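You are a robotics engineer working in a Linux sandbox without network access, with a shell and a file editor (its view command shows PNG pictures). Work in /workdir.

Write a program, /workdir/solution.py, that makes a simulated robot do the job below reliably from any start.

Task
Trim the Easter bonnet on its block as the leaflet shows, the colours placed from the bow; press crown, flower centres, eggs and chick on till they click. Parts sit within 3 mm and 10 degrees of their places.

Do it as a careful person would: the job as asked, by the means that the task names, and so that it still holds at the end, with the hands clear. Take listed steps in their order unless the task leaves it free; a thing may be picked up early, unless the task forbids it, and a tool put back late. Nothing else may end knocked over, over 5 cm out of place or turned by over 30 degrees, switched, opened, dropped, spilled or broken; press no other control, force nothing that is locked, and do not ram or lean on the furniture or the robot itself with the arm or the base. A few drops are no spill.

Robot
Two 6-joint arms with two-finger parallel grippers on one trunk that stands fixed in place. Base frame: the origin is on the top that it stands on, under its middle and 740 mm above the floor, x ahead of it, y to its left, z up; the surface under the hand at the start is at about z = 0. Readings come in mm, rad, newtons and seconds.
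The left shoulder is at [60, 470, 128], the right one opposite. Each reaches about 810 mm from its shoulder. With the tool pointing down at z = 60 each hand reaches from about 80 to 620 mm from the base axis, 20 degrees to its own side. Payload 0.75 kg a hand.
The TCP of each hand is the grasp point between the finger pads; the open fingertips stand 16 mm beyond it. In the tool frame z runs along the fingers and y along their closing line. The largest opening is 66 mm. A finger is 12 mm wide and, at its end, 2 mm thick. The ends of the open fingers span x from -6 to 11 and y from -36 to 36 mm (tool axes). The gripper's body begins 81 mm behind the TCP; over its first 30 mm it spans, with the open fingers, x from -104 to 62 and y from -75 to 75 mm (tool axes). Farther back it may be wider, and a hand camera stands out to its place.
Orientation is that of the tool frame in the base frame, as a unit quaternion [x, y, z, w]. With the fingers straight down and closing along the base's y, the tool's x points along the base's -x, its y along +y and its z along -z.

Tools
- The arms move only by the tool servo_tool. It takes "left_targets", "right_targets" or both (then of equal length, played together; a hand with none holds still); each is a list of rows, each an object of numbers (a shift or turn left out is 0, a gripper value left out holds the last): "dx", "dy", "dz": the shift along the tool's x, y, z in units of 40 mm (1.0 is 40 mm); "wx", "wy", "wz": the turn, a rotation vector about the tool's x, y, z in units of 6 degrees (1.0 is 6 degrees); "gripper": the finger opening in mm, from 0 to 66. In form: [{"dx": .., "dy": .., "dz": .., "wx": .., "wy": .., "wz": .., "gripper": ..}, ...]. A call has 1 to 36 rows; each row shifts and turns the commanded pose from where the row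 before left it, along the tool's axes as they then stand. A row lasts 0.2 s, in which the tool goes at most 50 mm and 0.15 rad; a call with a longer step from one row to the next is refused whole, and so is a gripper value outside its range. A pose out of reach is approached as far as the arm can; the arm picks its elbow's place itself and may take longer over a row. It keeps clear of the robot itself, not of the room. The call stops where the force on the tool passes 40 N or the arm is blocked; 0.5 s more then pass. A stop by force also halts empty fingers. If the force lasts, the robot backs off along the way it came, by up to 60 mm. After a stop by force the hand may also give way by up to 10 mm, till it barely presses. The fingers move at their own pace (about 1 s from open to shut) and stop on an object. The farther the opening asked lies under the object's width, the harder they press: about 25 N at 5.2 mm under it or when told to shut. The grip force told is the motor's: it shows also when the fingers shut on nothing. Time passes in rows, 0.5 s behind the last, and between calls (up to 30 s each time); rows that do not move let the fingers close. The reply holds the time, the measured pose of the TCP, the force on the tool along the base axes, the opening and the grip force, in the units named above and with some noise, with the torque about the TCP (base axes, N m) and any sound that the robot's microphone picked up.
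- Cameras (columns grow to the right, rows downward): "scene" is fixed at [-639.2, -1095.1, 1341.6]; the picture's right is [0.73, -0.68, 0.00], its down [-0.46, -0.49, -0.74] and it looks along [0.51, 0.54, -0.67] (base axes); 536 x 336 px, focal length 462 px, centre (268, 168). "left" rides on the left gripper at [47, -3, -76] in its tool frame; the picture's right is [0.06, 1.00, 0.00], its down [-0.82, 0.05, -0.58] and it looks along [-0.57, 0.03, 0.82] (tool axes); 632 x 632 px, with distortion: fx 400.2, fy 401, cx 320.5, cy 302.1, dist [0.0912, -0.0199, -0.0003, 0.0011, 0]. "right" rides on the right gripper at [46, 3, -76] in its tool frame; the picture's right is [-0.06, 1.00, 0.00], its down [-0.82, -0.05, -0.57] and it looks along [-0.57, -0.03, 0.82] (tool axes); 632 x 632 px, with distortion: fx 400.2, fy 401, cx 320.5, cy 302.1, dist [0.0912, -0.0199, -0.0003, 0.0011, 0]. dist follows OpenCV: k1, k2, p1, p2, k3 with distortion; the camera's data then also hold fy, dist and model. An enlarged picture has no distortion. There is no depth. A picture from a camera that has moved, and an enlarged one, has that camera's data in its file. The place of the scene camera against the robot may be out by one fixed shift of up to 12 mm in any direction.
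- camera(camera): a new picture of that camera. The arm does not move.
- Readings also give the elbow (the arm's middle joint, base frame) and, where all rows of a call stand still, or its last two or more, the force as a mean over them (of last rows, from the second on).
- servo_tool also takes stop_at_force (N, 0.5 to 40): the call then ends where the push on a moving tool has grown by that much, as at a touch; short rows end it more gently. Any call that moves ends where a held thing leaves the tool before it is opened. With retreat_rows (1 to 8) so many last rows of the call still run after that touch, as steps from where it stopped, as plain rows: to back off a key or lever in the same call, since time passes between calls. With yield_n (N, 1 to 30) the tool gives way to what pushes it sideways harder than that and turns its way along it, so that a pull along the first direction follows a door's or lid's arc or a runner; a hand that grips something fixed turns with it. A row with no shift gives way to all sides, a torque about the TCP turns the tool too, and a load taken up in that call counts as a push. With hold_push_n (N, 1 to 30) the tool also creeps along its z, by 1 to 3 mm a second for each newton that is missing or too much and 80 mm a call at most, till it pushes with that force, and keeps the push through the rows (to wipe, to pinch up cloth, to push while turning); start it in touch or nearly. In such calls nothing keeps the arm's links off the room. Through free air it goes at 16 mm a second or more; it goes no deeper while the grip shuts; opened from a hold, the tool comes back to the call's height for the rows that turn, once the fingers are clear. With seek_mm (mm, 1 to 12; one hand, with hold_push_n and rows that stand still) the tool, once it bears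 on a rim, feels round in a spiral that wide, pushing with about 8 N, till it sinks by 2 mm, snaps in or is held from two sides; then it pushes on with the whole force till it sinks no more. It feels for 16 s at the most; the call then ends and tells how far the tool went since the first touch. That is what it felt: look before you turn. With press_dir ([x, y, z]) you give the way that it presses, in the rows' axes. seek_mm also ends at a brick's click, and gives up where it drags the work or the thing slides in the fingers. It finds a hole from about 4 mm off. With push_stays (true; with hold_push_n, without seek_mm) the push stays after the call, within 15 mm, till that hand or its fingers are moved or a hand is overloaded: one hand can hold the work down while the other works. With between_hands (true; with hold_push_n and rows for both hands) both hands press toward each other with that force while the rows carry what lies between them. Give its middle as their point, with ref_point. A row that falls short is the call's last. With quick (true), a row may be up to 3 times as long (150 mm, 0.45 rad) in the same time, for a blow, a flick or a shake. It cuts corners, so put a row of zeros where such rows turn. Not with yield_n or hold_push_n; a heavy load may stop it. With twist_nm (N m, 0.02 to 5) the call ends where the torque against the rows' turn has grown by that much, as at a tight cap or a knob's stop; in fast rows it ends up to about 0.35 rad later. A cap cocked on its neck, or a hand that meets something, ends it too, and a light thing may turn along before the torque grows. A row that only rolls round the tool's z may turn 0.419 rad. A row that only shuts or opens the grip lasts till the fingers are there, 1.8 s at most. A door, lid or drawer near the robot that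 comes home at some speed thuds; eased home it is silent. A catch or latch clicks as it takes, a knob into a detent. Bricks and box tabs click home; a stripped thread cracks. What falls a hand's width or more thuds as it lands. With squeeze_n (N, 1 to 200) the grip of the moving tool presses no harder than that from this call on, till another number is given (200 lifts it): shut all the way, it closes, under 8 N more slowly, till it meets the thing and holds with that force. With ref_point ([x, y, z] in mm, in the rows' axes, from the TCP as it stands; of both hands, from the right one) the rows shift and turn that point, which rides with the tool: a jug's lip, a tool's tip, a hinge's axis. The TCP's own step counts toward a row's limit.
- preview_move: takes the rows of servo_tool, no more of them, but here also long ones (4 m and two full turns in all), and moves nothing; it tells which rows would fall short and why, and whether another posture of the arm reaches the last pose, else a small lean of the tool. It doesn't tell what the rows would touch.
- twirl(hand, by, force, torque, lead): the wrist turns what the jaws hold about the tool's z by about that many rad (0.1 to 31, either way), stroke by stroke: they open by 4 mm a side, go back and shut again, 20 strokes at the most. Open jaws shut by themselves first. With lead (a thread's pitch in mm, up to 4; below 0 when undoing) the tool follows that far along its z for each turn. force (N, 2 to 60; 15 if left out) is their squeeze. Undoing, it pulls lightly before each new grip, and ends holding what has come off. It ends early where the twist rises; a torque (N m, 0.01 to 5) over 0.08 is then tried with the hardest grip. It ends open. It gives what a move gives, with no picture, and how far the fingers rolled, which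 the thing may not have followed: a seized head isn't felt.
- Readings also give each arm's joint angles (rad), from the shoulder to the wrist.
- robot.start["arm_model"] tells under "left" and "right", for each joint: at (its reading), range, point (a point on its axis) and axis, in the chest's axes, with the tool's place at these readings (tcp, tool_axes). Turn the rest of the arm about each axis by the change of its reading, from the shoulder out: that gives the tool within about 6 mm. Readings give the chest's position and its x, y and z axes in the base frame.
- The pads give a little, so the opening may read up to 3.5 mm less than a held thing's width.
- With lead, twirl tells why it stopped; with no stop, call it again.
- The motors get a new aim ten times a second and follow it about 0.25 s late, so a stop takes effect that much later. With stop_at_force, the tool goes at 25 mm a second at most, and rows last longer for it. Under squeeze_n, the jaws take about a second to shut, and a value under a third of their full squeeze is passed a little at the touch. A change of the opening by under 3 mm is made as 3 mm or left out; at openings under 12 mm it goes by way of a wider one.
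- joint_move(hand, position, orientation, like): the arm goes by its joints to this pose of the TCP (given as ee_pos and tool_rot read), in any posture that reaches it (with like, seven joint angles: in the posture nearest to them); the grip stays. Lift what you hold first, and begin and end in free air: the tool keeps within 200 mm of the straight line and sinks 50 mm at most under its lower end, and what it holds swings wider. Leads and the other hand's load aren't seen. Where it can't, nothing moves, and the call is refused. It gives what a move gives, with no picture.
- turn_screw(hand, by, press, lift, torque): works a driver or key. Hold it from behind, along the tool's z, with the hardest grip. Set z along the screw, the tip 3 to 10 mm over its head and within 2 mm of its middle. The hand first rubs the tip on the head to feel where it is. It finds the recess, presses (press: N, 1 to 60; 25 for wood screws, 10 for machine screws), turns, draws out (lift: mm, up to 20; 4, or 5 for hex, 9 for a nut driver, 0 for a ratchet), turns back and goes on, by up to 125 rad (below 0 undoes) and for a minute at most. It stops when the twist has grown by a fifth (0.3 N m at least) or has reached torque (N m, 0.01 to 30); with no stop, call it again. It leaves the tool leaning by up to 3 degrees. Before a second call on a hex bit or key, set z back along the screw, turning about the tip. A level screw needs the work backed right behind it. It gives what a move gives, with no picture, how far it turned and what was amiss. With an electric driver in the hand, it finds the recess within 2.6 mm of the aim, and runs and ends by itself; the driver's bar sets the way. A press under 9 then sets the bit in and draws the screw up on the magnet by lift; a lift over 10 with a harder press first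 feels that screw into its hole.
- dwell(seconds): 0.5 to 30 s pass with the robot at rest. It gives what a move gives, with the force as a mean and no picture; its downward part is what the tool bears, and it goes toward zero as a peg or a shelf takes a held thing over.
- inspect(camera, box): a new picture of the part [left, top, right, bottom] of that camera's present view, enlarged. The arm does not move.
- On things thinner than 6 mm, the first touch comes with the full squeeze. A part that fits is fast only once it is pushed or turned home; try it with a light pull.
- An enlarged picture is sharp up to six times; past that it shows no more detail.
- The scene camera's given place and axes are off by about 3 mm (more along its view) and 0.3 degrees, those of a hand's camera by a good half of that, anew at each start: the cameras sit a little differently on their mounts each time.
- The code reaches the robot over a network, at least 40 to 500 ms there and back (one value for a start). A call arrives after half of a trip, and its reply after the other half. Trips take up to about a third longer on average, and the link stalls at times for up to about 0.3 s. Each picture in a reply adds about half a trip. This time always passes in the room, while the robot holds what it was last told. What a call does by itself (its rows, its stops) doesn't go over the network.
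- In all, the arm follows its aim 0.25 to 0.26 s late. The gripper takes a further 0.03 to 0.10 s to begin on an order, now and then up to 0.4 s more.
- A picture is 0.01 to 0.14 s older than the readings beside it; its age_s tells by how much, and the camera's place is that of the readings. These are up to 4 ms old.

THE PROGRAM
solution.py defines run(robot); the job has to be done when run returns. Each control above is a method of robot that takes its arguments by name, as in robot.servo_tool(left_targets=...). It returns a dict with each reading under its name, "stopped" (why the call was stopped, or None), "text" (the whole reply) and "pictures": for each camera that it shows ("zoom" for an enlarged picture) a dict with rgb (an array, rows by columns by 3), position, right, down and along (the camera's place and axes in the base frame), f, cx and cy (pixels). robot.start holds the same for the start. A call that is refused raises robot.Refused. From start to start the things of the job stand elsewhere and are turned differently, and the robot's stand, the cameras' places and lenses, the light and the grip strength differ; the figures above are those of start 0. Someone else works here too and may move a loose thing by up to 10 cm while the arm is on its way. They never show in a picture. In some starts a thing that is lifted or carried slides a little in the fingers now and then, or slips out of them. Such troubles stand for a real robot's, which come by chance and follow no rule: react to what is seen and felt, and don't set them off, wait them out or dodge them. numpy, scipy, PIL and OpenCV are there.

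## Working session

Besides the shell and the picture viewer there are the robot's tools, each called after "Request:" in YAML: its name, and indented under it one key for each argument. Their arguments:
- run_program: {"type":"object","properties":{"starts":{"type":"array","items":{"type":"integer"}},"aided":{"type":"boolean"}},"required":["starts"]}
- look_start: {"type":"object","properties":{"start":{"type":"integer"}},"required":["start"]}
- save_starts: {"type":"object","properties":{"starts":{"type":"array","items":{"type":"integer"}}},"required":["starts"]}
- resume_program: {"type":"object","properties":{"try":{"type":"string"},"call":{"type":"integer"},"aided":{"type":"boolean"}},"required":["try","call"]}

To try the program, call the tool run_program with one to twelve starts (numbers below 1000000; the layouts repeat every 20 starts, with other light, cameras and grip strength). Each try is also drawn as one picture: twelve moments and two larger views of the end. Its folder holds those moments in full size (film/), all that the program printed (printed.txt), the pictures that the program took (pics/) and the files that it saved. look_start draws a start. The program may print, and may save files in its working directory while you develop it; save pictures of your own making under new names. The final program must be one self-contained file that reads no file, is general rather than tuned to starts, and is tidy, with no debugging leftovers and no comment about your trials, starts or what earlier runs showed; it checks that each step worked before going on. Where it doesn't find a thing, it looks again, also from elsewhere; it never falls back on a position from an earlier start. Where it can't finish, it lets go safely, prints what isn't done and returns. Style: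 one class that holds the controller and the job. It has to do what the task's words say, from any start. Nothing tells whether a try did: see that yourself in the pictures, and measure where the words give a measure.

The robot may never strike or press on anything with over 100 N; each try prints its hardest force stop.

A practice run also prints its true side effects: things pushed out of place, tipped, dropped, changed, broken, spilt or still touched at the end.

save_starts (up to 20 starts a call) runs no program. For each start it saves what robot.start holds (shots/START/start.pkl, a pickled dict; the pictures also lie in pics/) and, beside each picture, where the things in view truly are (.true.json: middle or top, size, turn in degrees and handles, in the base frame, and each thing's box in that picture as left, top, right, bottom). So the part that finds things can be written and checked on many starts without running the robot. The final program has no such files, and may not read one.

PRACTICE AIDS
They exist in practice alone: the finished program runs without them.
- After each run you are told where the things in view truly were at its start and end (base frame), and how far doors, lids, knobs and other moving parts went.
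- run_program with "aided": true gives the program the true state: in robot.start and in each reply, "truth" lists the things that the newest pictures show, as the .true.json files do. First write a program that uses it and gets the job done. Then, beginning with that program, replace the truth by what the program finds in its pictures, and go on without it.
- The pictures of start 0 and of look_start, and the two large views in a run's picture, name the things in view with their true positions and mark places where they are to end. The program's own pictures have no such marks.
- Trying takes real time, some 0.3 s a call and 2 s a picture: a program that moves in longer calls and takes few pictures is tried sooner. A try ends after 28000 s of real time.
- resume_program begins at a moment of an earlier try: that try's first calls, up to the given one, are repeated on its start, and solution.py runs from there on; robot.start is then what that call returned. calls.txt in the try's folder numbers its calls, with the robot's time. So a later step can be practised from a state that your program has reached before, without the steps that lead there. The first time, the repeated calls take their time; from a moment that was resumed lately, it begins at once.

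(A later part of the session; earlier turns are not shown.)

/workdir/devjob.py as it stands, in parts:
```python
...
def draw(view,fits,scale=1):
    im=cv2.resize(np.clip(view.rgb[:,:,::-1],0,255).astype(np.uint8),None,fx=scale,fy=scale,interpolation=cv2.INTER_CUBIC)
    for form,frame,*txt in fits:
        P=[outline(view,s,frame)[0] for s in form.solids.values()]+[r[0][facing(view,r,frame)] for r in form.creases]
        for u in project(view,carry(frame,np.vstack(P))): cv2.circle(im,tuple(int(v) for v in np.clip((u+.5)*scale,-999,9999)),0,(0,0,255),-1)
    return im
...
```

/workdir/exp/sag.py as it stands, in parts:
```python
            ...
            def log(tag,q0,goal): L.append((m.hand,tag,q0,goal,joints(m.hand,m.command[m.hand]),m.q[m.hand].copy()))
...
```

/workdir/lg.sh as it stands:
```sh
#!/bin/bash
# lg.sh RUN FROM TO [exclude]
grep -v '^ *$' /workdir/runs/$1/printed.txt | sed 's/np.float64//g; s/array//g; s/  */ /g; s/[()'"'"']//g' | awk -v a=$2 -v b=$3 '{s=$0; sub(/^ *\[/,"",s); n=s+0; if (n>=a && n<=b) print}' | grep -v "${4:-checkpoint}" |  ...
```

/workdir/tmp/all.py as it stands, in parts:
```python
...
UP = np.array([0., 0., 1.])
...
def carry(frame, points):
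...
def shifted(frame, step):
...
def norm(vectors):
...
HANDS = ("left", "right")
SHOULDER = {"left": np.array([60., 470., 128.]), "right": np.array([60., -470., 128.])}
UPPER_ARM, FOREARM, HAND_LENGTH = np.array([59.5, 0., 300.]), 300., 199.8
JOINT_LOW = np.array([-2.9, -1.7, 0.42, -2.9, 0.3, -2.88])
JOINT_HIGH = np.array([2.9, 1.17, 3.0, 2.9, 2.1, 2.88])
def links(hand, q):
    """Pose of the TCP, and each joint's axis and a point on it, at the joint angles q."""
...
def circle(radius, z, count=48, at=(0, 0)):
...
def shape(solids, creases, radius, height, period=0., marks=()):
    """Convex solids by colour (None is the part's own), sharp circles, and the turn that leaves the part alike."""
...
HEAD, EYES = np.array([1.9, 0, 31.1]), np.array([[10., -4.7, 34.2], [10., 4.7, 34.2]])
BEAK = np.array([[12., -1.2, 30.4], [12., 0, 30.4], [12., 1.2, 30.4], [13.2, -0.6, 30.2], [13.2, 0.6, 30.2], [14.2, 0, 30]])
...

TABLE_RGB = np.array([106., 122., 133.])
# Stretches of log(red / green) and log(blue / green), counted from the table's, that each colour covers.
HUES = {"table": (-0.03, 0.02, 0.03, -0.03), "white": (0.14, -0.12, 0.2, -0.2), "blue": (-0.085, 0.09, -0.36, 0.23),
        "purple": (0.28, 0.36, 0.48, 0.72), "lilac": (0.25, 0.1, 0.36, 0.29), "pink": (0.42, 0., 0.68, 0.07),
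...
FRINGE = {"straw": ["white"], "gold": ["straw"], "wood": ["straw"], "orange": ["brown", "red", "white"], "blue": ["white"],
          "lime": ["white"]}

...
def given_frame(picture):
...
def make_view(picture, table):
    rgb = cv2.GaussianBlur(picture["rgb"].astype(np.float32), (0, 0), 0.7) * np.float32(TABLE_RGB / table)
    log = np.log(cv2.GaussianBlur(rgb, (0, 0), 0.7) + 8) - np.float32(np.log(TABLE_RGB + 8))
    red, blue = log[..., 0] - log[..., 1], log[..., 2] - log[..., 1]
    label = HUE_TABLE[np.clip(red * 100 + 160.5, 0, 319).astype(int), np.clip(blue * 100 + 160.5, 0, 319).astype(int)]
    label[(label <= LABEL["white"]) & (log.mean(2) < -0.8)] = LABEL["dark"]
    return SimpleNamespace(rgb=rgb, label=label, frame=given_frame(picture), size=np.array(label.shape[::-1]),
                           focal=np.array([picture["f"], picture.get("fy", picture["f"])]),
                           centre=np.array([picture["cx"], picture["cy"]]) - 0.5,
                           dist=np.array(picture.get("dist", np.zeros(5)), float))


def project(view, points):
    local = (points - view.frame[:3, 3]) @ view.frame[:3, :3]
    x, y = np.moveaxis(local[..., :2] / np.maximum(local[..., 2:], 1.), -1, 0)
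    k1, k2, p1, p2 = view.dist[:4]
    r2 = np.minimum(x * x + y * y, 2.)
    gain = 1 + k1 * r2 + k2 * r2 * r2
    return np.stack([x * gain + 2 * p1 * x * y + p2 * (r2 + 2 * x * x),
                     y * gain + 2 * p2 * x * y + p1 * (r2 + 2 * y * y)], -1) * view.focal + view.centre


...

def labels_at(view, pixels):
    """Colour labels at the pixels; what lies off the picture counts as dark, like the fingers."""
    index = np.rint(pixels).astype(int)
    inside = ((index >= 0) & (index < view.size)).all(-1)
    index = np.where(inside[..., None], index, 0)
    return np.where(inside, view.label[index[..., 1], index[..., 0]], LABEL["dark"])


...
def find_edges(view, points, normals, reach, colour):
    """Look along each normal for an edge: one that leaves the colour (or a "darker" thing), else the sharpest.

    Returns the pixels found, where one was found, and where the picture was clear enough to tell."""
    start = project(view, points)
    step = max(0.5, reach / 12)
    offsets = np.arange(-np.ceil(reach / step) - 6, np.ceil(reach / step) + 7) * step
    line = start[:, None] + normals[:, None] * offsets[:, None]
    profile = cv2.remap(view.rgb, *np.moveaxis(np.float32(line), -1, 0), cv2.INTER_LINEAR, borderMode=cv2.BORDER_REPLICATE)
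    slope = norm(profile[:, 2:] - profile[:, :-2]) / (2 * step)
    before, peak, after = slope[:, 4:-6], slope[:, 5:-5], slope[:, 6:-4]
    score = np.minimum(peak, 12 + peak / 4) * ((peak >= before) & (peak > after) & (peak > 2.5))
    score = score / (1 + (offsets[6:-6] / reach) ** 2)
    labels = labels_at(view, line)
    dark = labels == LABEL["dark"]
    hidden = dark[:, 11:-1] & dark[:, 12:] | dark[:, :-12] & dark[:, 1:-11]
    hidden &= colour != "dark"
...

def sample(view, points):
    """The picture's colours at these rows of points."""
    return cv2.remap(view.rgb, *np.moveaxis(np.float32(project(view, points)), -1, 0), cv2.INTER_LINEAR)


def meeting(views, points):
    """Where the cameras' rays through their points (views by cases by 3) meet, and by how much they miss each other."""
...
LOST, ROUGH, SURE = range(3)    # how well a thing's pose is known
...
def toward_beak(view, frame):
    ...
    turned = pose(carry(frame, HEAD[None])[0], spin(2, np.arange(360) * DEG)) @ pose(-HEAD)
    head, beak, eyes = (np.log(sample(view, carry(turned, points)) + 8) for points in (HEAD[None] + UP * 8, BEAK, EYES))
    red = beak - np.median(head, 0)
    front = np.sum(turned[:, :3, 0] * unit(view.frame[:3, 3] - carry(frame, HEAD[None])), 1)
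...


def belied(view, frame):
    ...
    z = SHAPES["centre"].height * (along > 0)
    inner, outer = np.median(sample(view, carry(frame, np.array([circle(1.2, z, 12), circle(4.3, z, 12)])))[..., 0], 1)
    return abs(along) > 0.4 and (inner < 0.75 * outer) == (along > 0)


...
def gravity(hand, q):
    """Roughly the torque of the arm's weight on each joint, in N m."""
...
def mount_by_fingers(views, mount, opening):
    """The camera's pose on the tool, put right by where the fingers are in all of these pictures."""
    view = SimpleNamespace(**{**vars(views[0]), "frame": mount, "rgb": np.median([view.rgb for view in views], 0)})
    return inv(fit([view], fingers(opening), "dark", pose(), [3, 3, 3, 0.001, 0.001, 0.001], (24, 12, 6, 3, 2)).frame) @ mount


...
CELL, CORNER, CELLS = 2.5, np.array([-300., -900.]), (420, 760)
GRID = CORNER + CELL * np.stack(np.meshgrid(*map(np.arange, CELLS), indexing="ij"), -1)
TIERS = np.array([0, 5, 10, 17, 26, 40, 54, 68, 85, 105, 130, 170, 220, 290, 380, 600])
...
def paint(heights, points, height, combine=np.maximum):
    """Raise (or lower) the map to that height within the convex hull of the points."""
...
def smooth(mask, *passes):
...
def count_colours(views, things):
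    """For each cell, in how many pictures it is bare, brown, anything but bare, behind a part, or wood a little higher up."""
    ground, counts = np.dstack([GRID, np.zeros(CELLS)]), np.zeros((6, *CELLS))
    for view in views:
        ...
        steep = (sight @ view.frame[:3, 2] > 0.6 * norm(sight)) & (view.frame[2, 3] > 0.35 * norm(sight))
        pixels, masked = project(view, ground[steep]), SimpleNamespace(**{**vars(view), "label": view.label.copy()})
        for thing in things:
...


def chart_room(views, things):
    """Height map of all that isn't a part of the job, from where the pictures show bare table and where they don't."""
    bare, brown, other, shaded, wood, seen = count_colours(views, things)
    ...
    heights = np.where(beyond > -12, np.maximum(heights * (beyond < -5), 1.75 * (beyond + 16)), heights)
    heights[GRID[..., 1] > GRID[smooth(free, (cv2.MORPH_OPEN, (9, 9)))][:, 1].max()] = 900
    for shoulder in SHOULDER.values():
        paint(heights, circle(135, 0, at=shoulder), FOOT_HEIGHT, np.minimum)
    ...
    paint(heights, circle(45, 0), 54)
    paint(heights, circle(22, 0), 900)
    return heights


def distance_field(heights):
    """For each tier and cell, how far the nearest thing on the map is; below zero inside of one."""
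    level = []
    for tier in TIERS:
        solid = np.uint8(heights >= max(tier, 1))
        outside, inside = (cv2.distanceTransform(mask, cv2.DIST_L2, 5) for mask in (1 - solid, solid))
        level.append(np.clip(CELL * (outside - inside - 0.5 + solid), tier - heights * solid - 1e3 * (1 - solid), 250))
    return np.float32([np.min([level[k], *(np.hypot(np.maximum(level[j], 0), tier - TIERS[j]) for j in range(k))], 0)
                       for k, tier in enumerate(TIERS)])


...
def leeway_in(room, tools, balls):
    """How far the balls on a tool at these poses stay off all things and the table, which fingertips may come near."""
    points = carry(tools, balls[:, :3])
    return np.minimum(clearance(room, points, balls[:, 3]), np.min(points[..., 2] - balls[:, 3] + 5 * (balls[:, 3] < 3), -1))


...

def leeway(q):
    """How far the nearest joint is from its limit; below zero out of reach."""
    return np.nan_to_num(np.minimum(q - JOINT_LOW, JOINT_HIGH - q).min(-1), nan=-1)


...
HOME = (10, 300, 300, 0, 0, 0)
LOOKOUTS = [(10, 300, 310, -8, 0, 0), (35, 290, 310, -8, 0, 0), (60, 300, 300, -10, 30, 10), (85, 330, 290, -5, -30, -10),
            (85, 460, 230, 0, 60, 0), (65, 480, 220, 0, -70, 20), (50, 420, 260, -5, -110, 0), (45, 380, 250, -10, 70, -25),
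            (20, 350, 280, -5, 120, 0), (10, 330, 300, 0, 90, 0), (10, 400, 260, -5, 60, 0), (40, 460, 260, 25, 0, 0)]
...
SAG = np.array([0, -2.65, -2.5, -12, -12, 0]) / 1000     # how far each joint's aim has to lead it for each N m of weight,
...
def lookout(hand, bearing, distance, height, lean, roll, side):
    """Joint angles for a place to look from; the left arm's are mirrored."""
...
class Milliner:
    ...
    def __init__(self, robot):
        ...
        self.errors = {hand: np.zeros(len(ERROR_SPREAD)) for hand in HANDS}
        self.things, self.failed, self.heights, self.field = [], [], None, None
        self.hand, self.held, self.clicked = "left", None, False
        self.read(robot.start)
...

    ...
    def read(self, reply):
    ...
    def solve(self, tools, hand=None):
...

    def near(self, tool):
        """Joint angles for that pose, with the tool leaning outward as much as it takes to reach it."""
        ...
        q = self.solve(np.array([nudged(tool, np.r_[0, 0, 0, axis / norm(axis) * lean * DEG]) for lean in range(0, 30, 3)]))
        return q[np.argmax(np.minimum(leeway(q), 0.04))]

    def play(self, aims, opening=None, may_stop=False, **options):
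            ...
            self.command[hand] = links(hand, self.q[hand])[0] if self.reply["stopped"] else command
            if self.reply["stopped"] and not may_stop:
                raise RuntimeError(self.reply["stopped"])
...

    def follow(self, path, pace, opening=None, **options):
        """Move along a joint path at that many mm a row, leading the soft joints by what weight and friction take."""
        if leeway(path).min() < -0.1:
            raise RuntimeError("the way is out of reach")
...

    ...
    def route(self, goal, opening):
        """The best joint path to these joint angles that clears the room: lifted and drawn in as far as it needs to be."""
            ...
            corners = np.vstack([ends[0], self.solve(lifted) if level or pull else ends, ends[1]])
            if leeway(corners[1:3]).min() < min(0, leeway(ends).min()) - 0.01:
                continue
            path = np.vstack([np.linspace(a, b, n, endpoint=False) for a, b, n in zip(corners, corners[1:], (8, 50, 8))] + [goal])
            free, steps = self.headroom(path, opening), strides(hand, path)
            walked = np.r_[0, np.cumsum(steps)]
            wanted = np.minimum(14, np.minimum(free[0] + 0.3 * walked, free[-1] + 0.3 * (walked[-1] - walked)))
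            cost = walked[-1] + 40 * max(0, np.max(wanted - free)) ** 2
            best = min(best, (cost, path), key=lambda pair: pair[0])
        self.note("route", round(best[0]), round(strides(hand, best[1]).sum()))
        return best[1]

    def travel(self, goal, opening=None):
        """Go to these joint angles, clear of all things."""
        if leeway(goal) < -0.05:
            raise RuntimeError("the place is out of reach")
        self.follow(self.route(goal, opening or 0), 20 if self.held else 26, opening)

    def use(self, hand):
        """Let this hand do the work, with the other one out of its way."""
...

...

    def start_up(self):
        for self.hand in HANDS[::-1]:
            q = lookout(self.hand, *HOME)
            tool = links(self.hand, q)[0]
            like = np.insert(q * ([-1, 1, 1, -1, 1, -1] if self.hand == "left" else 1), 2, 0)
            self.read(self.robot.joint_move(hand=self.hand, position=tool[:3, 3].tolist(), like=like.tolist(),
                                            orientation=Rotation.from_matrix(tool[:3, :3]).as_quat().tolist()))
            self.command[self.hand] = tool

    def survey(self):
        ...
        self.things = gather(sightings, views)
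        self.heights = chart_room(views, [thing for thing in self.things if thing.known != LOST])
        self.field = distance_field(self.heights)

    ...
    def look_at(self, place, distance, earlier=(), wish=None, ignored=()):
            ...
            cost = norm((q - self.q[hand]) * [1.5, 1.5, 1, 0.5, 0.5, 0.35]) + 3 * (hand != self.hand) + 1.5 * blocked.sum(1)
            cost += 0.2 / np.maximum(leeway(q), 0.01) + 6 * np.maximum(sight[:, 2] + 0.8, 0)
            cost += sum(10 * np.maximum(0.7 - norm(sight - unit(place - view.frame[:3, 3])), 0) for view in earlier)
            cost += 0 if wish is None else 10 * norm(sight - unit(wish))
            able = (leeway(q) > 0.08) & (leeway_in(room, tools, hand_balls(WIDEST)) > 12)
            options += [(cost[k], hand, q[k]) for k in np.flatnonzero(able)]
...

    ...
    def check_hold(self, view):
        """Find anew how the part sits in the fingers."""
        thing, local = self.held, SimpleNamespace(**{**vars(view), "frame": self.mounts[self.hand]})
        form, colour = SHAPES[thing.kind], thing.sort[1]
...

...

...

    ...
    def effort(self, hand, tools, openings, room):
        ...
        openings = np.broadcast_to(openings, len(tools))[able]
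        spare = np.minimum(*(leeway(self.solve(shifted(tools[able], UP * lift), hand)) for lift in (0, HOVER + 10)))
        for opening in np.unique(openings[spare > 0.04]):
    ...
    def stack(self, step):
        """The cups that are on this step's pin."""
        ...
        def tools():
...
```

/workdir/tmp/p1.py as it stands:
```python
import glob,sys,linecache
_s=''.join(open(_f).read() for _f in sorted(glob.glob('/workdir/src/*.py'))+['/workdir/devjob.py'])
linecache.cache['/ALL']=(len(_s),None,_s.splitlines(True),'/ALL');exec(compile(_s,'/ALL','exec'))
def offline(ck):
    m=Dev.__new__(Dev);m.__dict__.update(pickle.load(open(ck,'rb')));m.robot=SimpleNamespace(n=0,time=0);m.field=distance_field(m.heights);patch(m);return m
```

View /workdir/tmp/m.png

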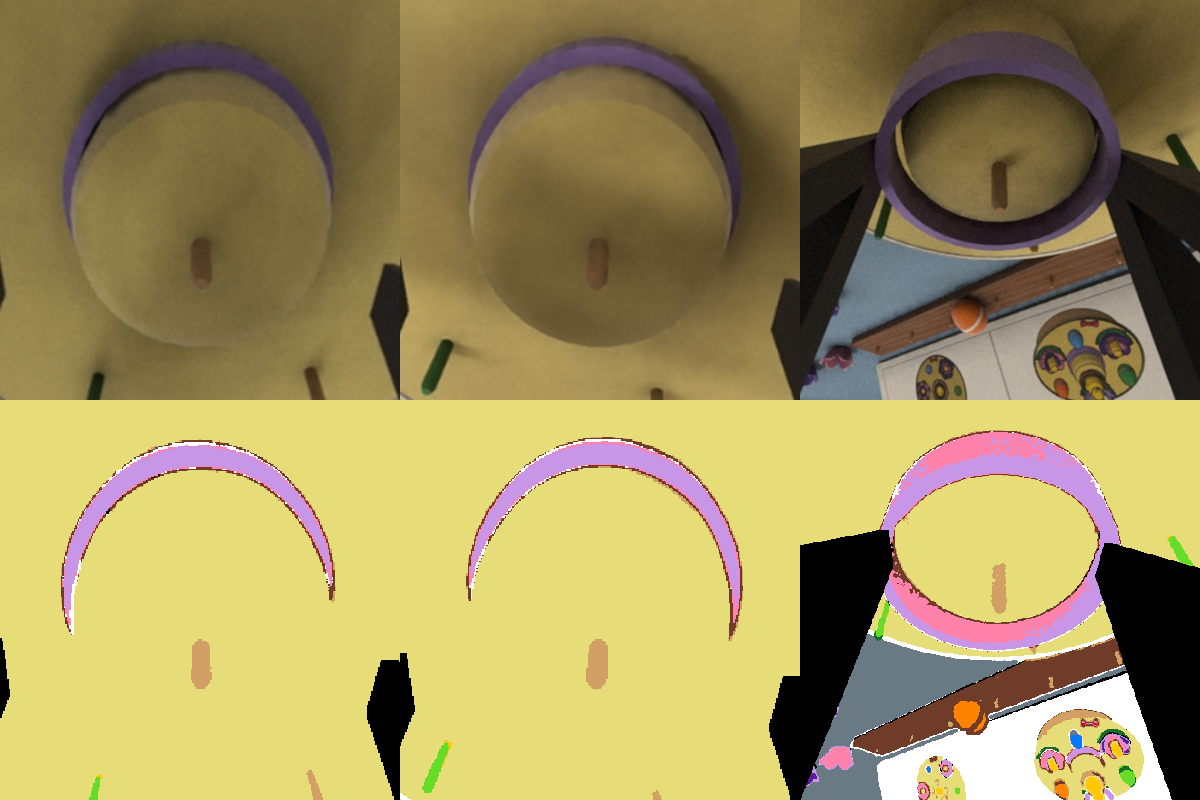

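```bash
cd /workdir && cat > tmp/ent2.py <<'EOF'
import sys,glob,re,numpy as np,collections
np.set_printoptions(precision=1,suppress=True,linewidth=250)
num=lambda s:np.array([float(x) for x in re.findall(r'-?\d+\.?\d*',s)])
D=collections.defaultdict(list)
for f in sorted(glob.glob(f'runs/{sys.argv[1]}_start*/printed.txt')):
    L=[l for l in open(f) if l.strip()];kind=''
    for i,l in enumerate(L):
        if ' gripped ' in l: kind=l.split('gripped')[1].split()[0]
        if ' lowered ' in l:
            e=num(l.split('lowered')[1]);P=[];snap='snap' in L[i-1]
            for x in L[i+1:i+16]:
                if ' press ' in x: P.append(num(x.split('press')[1]))
                elif 'snap' in x: snap=True
                else: break
            D[kind].append(f'{e[0]:.1f}/{e[-1]:.0f}N'+(f'>{-P[-1][2]:.1f},{np.hypot(*P[-1][:2]):.1f},{P[-1][5]:.0f}N' if P else '')+'*'*snap)
for k,v in D.items(): print(k,' '.join(v))
EOF
python tmp/ent2.py 050; grep -h " seat " runs/050_start*/printed.txt | awk '{a[$5]=a[$5] sprintf(" %.2f",$6*$7)} END{for(k in a) print k,a[k]}'; for s in 4 18; do W=150 ./lg.sh 050_start$s $([ $s = 4 ] && echo 1340 || echo 1120) 1400 "checkpoint\|route\|plan \|hold\|refit\|bonnet\|below\|move" ; done
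```

```text
brim 2.2/10N -0.4/12N -0.3/9N -0.1/8N 0.4/11N -0.7/9N -1.4/11N 0.9/11N -0.7/7N -0.3/10N -0.5/8N
crown -0.3/8N* -0.2/12N* 0.1/7N>0.5,0.3,12N* -0.4/10N* -0.6/13N* -0.3/7N* 0.4/6N>1.0,0.2,14N* 0.1/9N* -0.5/14N* -0.6/10N* 0.1/8N*
band -0.8/7N -0.3/10N -0.9/6N -0.9/7N -0.5/7N -1.0/4N -0.7/7N -0.1/9N -0.8/7N -0.8/4N -0.7/8N
leaf -1.3/3N -0.8/4N -0.8/4N 0.1/4N -1.5/2N -1.0/7N -0.9/4N -1.4/4N -1.3/2N -1.3/5N -0.7/2N -1.2/5N -0.9/4N -1.0/4N -0.2/5N -1.5/3N -1.0/3N -1.2/6N -3.0/3N -1.8/3N -1.1/4N -2.0/7N
large -0.7/5N -0.1/6N -0.8/13N -0.8/6N -0.9/2N -0.0/4N 0.2/13N -0.2/11N -0.5/13N -0.8/6N -0.1/10N -0.7/6N -0.8/7N -1.2/6N -0.7/7N -0.6/10N -1.1/9N -0.6/13N -0.7/5N -0.3/15N
small -0.5/6N -0.5/6N -0.5/5N -0.5/7N -0.0/12N -0.6/10N -0.4/15N -0.5/10N -0.5/8N -1.8/8N -0.8/11N 1.9/1N 0.2/6N
centre 0.7/9N>1.1,0.1,16N* 1.0/8N>1.0,0.9,17N* 0.2/10N>1.2,0.2,19N* 1.1/13N>0.7,0.5,18N* 0.8/11N>0.9,0.3,17N* 6.2/26N* 1.7/10N>1.4,0.1,13N* 0.8/10N>1.3,0.3,15N* 6.4/20N>9.8,5.5,36N -0.4/9N>-0.0,0.3,16N* 0.8/8N>1.0,0.5,15N* 1.1/13N>1.0,0.7,17N*
egg -2.3/3N>1.7,1.1,20N* -3.4/6N>1.2,0.2,17N* -0.8/3N>1.1,1.6,15N* 2.1/19N>0.2,0.7,34N -1.3/5N>1.4,0.5,23N* -0.6/6N>1.1,1.1,22N* -1.8/4N>1.1,0.7,21N* -1.1/5N>3.7,1.4,18N* -1.2/5N>1.5,1.8,19N* -0.5/7N>1.2,1.0,18N*
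nest 0.8/10N 1.4/16N 1.0/11N
chick 0.0/1N 0.0/2N 0.0/3N 0.0/2N 0.0/3N 0.0/4N 0.0/3N
small  0.72 0.74 0.92 0.94 0.77 0.93 0.94 0.68 0.95 0.82 0.65 0.91 0.95
large  0.93 0.92 0.83 0.92 0.95 0.80 0.91 0.95 0.85 0.94 0.90 0.95 0.77 0.92 0.94 0.93 0.94 0.95 0.94 0.82
leaf  0.91 0.92 0.88 0.93 0.92 0.94 0.95 0.88 0.90 0.92 0.90 0.91 0.93 0.91 0.91 0.89 0.92 0.93 0.94 0.89 0.91 0.93
nest  0.86 0.78 0.89
band  0.70 0.34 0.51 0.65 0.50 0.41 0.63 0.62 0.72 0.40 0.68
[1346 3372s l] gripped chick 0.24 21.7 3.3 [ 1.73 -2.48 0.88]
[1353 3389s l] searched
[1359 3404s l] settled 4 [-0.03 0.09 0.07]
[1362 3407s l] entered [ 0.2 -0.06 -1.67 -1.43 -0.24 -2.66] [4.3, -6.4, 2.8]
[1362 3407s l] lowered 0 [ 0.34 0.57 3.7 -1.43 -0.24 -2.66] [4.3, -6.4, 2.8]
[1369 3424s l] inspect chick, gold 0.74 0.95 0.71 [334.68 37.01 103.08] 1 82.95
[1369 3424s l] face 2 0.69 169.0 1.18
[1369 3424s l] in_place chick [-1.1 2.19 2.72 1.01 -0.32 1.81]
[1374 3437s l] settled 0 [-0.03 0.51 0.1 ]
[1377 3441s l] press [ 0.26 -0.42 -0.08] [3.6, -5.7, 7.0]
[1378 3442s l] press [ 0.74 -1.04 0.23] [3.1, -3.2, 9.4]
[1379 3444s l] press [ 0.67 -1.36 -0.05] [2.7, -4.0, 9.8]
[1380 3445s l] press [ 0.54 -1.28 -0.13] [2.2, -3.6, 11.6]
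[1381 3446s l] press [ 0.98 -1.91 -0.63] [1.2, -2.8, 12.6]
[1382 3448s l] press [ 0.83 -1.84 -0.7 ] [1.6, -2.8, 14.9]
 [1383] TEXT [heard: snap] [heard]
[1383 3449s l] press [ 0.63 -1.82 -1.23] [-0.3, 0.5, 17.4]
[1385 3453s l] DONE chick, gold, None
[1125 3204s l] gripped chick 0.43 22.1 4.2 [-0.83 0.08 0.63]
[1135 3226s l] settled 1 [-0.4 -0.06 -0.57]
[1138 3229s l] entered [-0.39 -0.13 -0.88 -0.14 -0.74 -0.59] [-0.2, 0.2, 4.3]
[1138 3229s l] lowered 0 [-0.78 -0.04 4.6 -0.14 -0.74 -0.59] [-0.2, 0.2, 4.3]
[1145 3248s l] inspect chick, gold 0.72 0.98 0.7 [312.18 233.6 101.79] 13 80.51
[1145 3248s l] face 2 0.59 176.97 2.77
[1148 3264s l] face 3 0.72 179.01 1.01
[1148 3264s l] in_place chick [-1.81 -0.19 2.68 0.71 0.51 3.69]
[1155 3290s l] settled 1 [ 0.57 0.02 -0.03]
[1157 3294s l] press [ 1.08 -1.12 -0.47] [-0.1, 0.0, 8.1]
[1158 3295s l] press [ 1.77 -1.73 -0.96] [0.0, -0.5, 12.6]
 [1159] TEXT [heard: snap] [heard]
[1159 3297s l] press [ 2.36 -2.13 -3.04] [-0.7, -0.6, 13.4]
[1161 3302s l] DONE chick, gold, None
```

```bash
cd /workdir && cp -r src old/src_b && cat > tmp/ed.py <<'EOF'
def sub(f,a,b,n=1):
    f=[x for x in __import__('glob').glob('/workdir/src/*.py') if f in x][0];s=open(f).read()
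    assert s.count(a)>=1 and (n==0 or s.count(a)==n),(f,s.count(a),a)
    open(f,'w').write(s.replace(a,b))
EOF
cat > tmp/e.py <<'EOF'
exec(open('/workdir/tmp/ed.py').read())
# memory
sub('30_','SimpleNamespace(rgb=rgb, label=label, frame=given_frame(picture), size=np.array(label.shape[::-1]),',
 'SimpleNamespace(rgb=np.uint16(rgb * SHADES), label=label, frame=given_frame(picture), size=np.array(label.shape[::-1]),')
sub('30_','TABLE_RGB = np.array([106., 122., 133.])\n','TABLE_RGB = np.array([106., 122., 133.])\nSHADES = 16     # steps to a grey level in a kept picture\n')
sub('30_','''    profile = cv2.remap(view.rgb, *np.moveaxis(np.float32(line), -1, 0), cv2.INTER_LINEAR, borderMode=cv2.BORDER_REPLICATE)
''','''    profile = colours_at(view, line)
''')
sub('30_','''def sample(view, points):
    """The picture's colours at these rows of points."""
    return cv2.remap(view.rgb, *np.moveaxis(np.float32(project(view, points)), -1, 0), cv2.INTER_LINEAR)


''','')
sub('30_','''def labels_at(view, pixels):''','''def colours_at(view, pixels):
    """The picture's colours at these rows of pixels."""
    return cv2.remap(view.rgb, *np.moveaxis(np.float32(pixels), -1, 0), cv2.INTER_LINEAR, None, cv2.BORDER_REPLICATE) / SHADES


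def labels_at(view, pixels):''')
sub('35_','''    head, beak, eyes = (np.log(sample(view, carry(turned, points)) + 8) for points in (HEAD[None] + UP * 8, BEAK, EYES))
''','''    head, beak, eyes = (np.log(colours_at(view, project(view, carry(turned, points))) + 8)
                        for points in (HEAD[None] + UP * 8, BEAK, EYES))
''')
sub('35_','''    inner, outer = np.median(sample(view, carry(frame, np.array([circle(1.2, z, 12), circle(4.3, z, 12)])))[..., 0], 1)
''','''    rings = carry(frame, np.array([circle(1.2, z, 12), circle(4.3, z, 12)]))
    inner, outer = np.median(colours_at(view, project(view, rings))[..., 0], 1)
''')
sub('35_','''    view = SimpleNamespace(**{**vars(views[0]), "frame": mount, "rgb": np.median([view.rgb for view in views], 0)})
''','''    view = altered(views[0], frame=mount, rgb=np.uint16([np.median(rows, 0) for rows in zip(*(view.rgb for view in views))]))
''')
sub('30_','''def project(view, points):''','''def altered(view, **changes):
    return SimpleNamespace(**{**vars(view), "label": view.label.copy(), **changes})


def project(view, points):''')
sub('40_','SimpleNamespace(**{**vars(view), "label": view.label.copy()})','altered(view)')
sub('50_','SimpleNamespace(**{**vars(view), "label": view.label.copy()})','altered(view)')
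sub('55_','SimpleNamespace(**{**vars(view), "frame": self.mounts[self.hand]})','altered(view, frame=self.mounts[self.hand])')
sub('40_','np.zeros((6, *CELLS))','np.zeros((6, *CELLS), np.uint8)')
sub('40_','''    level = []
    for tier in TIERS:
        solid = np.uint8(heights >= max(tier, 1))
        outside, inside = (cv2.distanceTransform(mask, cv2.DIST_L2, 5) for mask in (1 - solid, solid))
        level.append(np.clip(CELL * (outside - inside - 0.5 + solid), tier - heights * solid - 1e3 * (1 - solid), 250))
    return np.float32([np.min([level[k], *(np.hypot(np.maximum(level[j], 0), tier - TIERS[j]) for j in range(k))], 0)
                       for k, tier in enumerate(TIERS)])
''','''    field = np.full((len(TIERS), *CELLS), 250, np.float32)
    for k, tier in enumerate(TIERS):
        solid = np.uint8(heights >= max(tier, 1))
        outside, inside = (cv2.distanceTransform(mask, cv2.DIST_L2, 5) for mask in (1 - solid, solid))
        level = np.maximum(CELL * (outside - inside - 0.5 + solid), np.where(solid, tier - heights, 0))
        for j in range(k, len(TIERS)):
            field[j] = np.minimum(field[j], np.hypot(np.maximum(level, 0), TIERS[j] - tier) if j > k else level)
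    return field
''')
sub('40_','''    points = carry(tools, balls[:, :3])
    return np.minimum(''','''    if len(tools) > 1000:
        return np.concatenate([leeway_in(room, tools[k:k + 1000], balls) for k in range(0, len(tools), 1000)])
    points = carry(tools, balls[:, :3])
    return np.minimum(''')
# colours
sub('30_','''          "lime": ["white"]}''','''          "lime": ["white"], "lilac": ["pink"], "purple": ["lilac"]}''')
# reach
sub('45_','''def leeway(q):
    """How far the nearest joint is from its limit; below zero out of reach."""
    return np.nan_to_num(np.minimum(q - JOINT_LOW, JOINT_HIGH - q).min(-1), nan=-1)
''','''def leeway(hand, q, wall):
    """How far the arm is from its joints' limits, or (at 250 mm to the rad) from the trunk and the wall on the left."""
    shoulder, way = SHOULDER[hand][:2], np.stack([np.cos(q[..., 0]), np.sin(q[..., 0])], -1)
    elbow = UPPER_ARM[2] * np.sin(q[..., 1])
    wrist = elbow + UPPER_ARM[0] * np.cos(q[..., 1]) + FOREARM * np.sin(q[..., 1] + q[..., 2])
    by_trunk = norm(shoulder + way * np.minimum(-way @ shoulder, wrist)[..., None]) - 75
    by_wall = wall - shoulder[1] - np.maximum(elbow * way[..., 1], wrist * way[..., 1]) - 50
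    by_limits = np.minimum(q - JOINT_LOW, JOINT_HIGH - q).min(-1)
    return np.nan_to_num(np.minimum(by_limits, np.minimum(by_trunk, by_wall) / 250), nan=-1)
''')
sub('50_','''    def near(self, tool):''','''    def leeway(self, q, hand=None):
        """Below zero, these joint angles are out of reach."""
        return leeway(hand or self.hand, q, self.wall)

    def near(self, tool):''')
sub('50_','np.minimum(leeway(q), 0.04)','np.minimum(self.leeway(q), 0.04)')
sub('50_','if leeway(path).min() < -0.1:','if self.leeway(path).min() < -0.1:')
sub('50_','''            if leeway(corners[1:3]).min() < min(0, leeway(ends).min()) - 0.01:
                continue
            path = np.vstack([np.linspace(a, b, n, endpoint=False) for a, b, n in zip(corners, corners[1:], (8, 50, 8))] + [goal])
''','''            if np.isnan(corners).any():
                continue
            path = np.vstack([np.linspace(a, b, n, endpoint=False) for a, b, n in zip(corners, corners[1:], (8, 50, 8))] + [goal])
''')
sub('50_','''            cost = walked[-1] + 40 * max(0, np.max(wanted - free)) ** 2
''','''            cost = walked[-1] + 40 * max(0, np.max(wanted - free)) ** 2
            cost += 1e7 * max(0, min(0, self.leeway(ends).min()) - 0.01 - self.leeway(path).min())
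''')
sub('50_','''        if leeway(goal) < -0.05:
            raise RuntimeError("the place is out of reach")
        self.follow(self.route(goal, opening or 0), 20 if self.held else 26, opening)
''','''        if self.leeway(goal) < -0.05:
            raise RuntimeError("the place is out of reach")
        if self.hand in self.adrift:
            self.jump(self.q[self.hand] if self.leeway(self.q[self.hand]) > -0.1 else lookout(self.hand, *HOME))
        self.follow(self.route(goal, opening or 0), 20 if self.held else 26, opening)
        if norm(links(self.hand, goal)[0][:3, 3] - self.reply[self.hand + "_ee_pos"]) > 40:
            self.adrift.add(self.hand)
            raise RuntimeError("the arm didn't get there")
''')
sub('50_','''    def use(self, hand):''','''    def jump(self, q):
        """Let the robot itself take the arm to these joint angles, which gives it a known aim."""
        hand = self.hand
        aim = links(hand, q + SAG * gravity(hand, q))[0]
        like = np.insert(q * ([-1, 1, 1, -1, 1, -1] if hand == "left" else 1), 2, 0)
        self.read(self.robot.joint_move(hand=hand, position=aim[:3, 3].tolist(), like=like.tolist(),
                                        orientation=Rotation.from_matrix(aim[:3, :3]).as_quat().tolist()))
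        self.command[hand] = aim
        self.adrift.discard(hand)

    def use(self, hand):''')
sub('50_','''    def start_up(self):
        for self.hand in HANDS[::-1]:
            q = lookout(self.hand, *HOME)
            tool = links(self.hand, q)[0]
            like = np.insert(q * ([-1, 1, 1, -1, 1, -1] if self.hand == "left" else 1), 2, 0)
            self.read(self.robot.joint_move(hand=self.hand, position=tool[:3, 3].tolist(), like=like.tolist(),
                                            orientation=Rotation.from_matrix(tool[:3, :3]).as_quat().tolist()))
            self.command[self.hand] = tool
''','''    def start_up(self):
        for self.hand in HANDS[::-1]:
            self.jump(lookout(self.hand, *HOME))
''')
sub('50_','''            if self.reply["stopped"] and not may_stop:''','''            if self.reply["stopped"] or "out of reach" in self.reply["text"]:
                self.adrift.add(hand)
            if self.reply["stopped"] and not may_stop:''')
sub('50_','''        self.things, self.failed, self.heights, self.field = [], [], None, None
''','''        self.things, self.failed, self.heights, self.field, self.wall = [], [], None, None, np.inf
        self.adrift = set()     # the hands whose aim isn't known exactly since a stop
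''')
sub('50_','''        self.heights = chart_room(views, [thing for thing in self.things if thing.known != LOST])
''','''        self.heights, self.wall = chart_room(views, [thing for thing in self.things if thing.known != LOST])
''')
sub('40_','''    heights[GRID[..., 1] > GRID[smooth(free, (cv2.MORPH_OPEN, (9, 9)))][:, 1].max()] = 900
''','''    left_wall = GRID[smooth(free, (cv2.MORPH_OPEN, (9, 9)))][:, 1].max()
    heights[GRID[..., 1] > left_wall] = 900
''')
sub('40_','''    paint(heights, circle(22, 0), 900)
    return heights
''','''    paint(heights, circle(22, 0), 900)
    return heights, left_wall
''')
sub('40_','''    """Height map of all that isn't a part of the job, from where the pictures show bare table and where they don't."""''',
'''    """Height map of all that isn't a part of the job, by where the pictures show bare table; and the y of the left wall."""''')
sub('55_','0.2 / np.maximum(leeway(q), 0.01)','0.2 / np.maximum(self.leeway(q, hand), 0.01)')
sub('55_','able = (leeway(q) > 0.08)','able = (self.leeway(q, hand) > 0.08)')
sub('60_','leeway(self.solve(shifted(tools[able], UP * lift), hand))','self.leeway(self.solve(shifted(tools[able], UP * lift), hand), hand)')
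EOF
python tmp/e.py && grep -n "[^._]leeway(" src/*.py; sed -i 's/^    m.held=getattr(m,.held.,None)/&\n    m.adrift=getattr(m,"adrift",set());m.wall=getattr(m,"wall",None) or GRID[0,(m.heights==900).all(0),1].min()/; s/np.clip(view.rgb\[:,:,::-1\],0,255)/np.clip(view.rgb[:,:,::-1]\/SHADES,0,255)/' devjob.py; python - <<'EOF'
__name__='x';exec(open('/workdir/tmp/lay.py').read())
old={};exec(''.join(open(f).read() for f in sorted(glob.glob('/workdir/old/src_b/*.py'))),old)
m=offline('/workdir/tmp/ck0.pkl');print(np.abs(old['distance_field'](m.heights)-m.field).max())
for h in HANDS: print([round(float(leeway(h,lookout(h,*p),605)),2) for p in LOOKOUTS+[HOME]])
EOF
```

```text
src/45_grips.py:58:def leeway(hand, q, wall):
src/50_job.py:88:    def leeway(self, q, hand=None):
src/50_job.py:90:        return leeway(hand or self.hand, q, self.wall)
0.0
[0.13, 0.14, 0.13, 0.23, 0.1, 0.36, 0.24, 0.21, 0.26, 0.3, 0.27, 0.38, 0.3]
[0.13, 0.14, 0.13, 0.23, 0.1, 0.36, 0.24, 0.21, 0.26, 0.3, 0.27, 0.89, 0.31]
```

```bash
cd /workdir && ls && wc -l src/*.py && cat mk.sh && cat exp/full.py && cat devjob.py
```

```text
__pycache__
dev.py
devjob.py
exp
lg.sh
mk.sh
mont.py
old
pics
rs.sh
runs
shots
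solution.py
src
start0
tmp
   125 src/10_kin.py
   104 src/20_shapes.py
   256 src/30_vision.py
   324 src/35_detect.py
   139 src/40_space.py
    91 src/45_grips.py
   320 src/50_job.py
   226 src/55_look.py
   121 src/60_plan.py
   278 src/65_handle.py
  1984 total
#!/bin/bash
cd /workdir; cat src/*.py devjob.py $1 > solution.py; python -m py_compile solution.py
class Dev2(Dev):
    def survey(s):
        super().survey();s.save('survey')
        for t in s.things: print('THING',t.sort,middle(t.kind,t.frame).round(1),round(tilt(t.frame)/DEG),t.known)
def run(robot):
    t0=time.time();m=Dev2(robot);m.robot.cap=3600;end=''
    try:
        m.work();m.show(m.look())
    except Cap: end='CAP'
    except Exception: end=traceback.format_exc()[-600:];print(traceback.format_exc())
    print(' '*3100,'END',end,'undone',len(m.undone()),'mishaps',getattr(m,'mishaps',0),m.robot.n,'calls',round(m.robot.time),'s sim',round(time.time()-t0),'s real',round(time.process_time()),'s cpu')
import pickle,os,time,glob,traceback
np.set_printoptions(precision=2,suppress=True,linewidth=200)
class Cap(BaseException): pass
class Tap:
    def __init__(s,robot): s.robot=robot;s.n=0;s.start=robot.start;s.time=0;s.truth=None;s.odd=None;s.Refused=robot.Refused;s.cap=1e9;s.t0=time.time();s.real=1e9
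    def __getattr__(s,name):
        def call(**kw):
            if s.time>s.cap or time.time()-s.t0>s.real: raise Cap()
            r=getattr(s.robot,name)(**kw);s.n+=1;s.time=r.get('time_s',s.time)
            if r.get('truth'): s.truth=r['truth']
            odd=[l for l in r['text'].split('\n') if l.strip() and 'joints allow' not in l and 'stops so far' not in l and not l.startswith(('left_','right_','time_s','chest','truth'))]
            if odd and name!='camera' and odd!=s.odd: print(f'  [{s.n}] TEXT',str(odd)[:300],[k for k in r if not k.startswith(('left','right','time_s','chest','truth','text','stopped','pictures'))])
            if name!='camera': s.odd=odd
            return r
        return call
def draw(view,fits,scale=1):
    im=cv2.resize(np.clip(view.rgb[:,:,::-1]/SHADES,0,255).astype(np.uint8),None,fx=scale,fy=scale,interpolation=cv2.INTER_CUBIC)
    for form,frame,*txt in fits:
        P=[outline(view,s,frame)[0] for s in form.solids.values()]+[r[0][facing(view,r,frame)] for r in form.creases]
        for u in project(view,carry(frame,np.vstack(P))): cv2.circle(im,tuple(int(v) for v in np.clip((u+.5)*scale,-999,9999)),0,(0,0,255),-1)
    return im
class Dev(Milliner):
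    def __init__(s,robot,ck=None):
        c=Tap(robot)
        if ck:
            s.__dict__.update(pickle.load(open(ck,'rb')));s.robot=c;c.n=s.calls;s.clicked=False;s.field=distance_field(s.heights);patch(s);s.read(robot.start if 'left_ee_pos' in robot.start else s.reply)
        else: super().__init__(c)
    def note(s,*w):
        if w[0]=='route' and w[1]<w[2]+5: return
        if w[0]=='MISHAP':
            s.mishaps=getattr(s,'mishaps',0)+1;w=(*w,'@',' < '.join(f'{f.name}:{f.lineno}' for f in traceback.extract_tb(w[1].__traceback__)[::-1]))
        print(f'[{s.robot.n} {s.robot.time:.0f}s {s.hand[0]}]',*[np.round(x,2) if isinstance(x,(float,np.ndarray)) else x for x in w])
    def save(s,tag=''):
        s.calls=s.robot.n;d={k:v for k,v in s.__dict__.items() if k not in('robot','field')};d['reply']={k:v for k,v in s.reply.items() if k!='pictures'}
        d['heights']=np.float32(s.heights)
        pickle.dump(d,open(f'ck_{s.calls}.pkl','wb'));s.note('checkpoint',tag)
    def look(s):
        p=s.picture();v=s.place_view(s.view_of(s.hand,p));v.n=s.robot.n
        pickle.dump(dict(pic={k:x for k,x in p.items() if k!='rgb'},png=cv2.imencode('.png',p['rgb'])[1],hand=s.hand,opening=dict(s.opening),things=s.things,held=s.held,truth=s.robot.truth),open(f'v_{v.n}.pkl','wb'))
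        return v
    def show(s,view,*fits):
        cv2.imwrite(f'd_{view.n}.jpg',draw(view,[(SHAPES.get(k,CROWNED) if isinstance(k,str) else k,f) for k,f in fits]),[cv2.IMWRITE_JPEG_QUALITY,92])
    def tick_off(s,thing,step):
        super().tick_off(thing,step);s.save()
def patch(m):
    if not hasattr(m,'failed'): m.failed=[]
    m.held=getattr(m,'held',None)
    m.adrift=getattr(m,"adrift",set());m.wall=getattr(m,"wall",None) or GRID[0,(m.heights==900).all(0),1].min()
    for t in m.things:
        if not hasattr(t,'known'): t.known=ROUGH if t.kind in ROLLING else SURE
    for sort,count in COUNT.items():
        m.things+=[part(sort,pose([300,0,0]),LOST) for _ in range(count-sum(t.sort==sort for t in m.things))]
```

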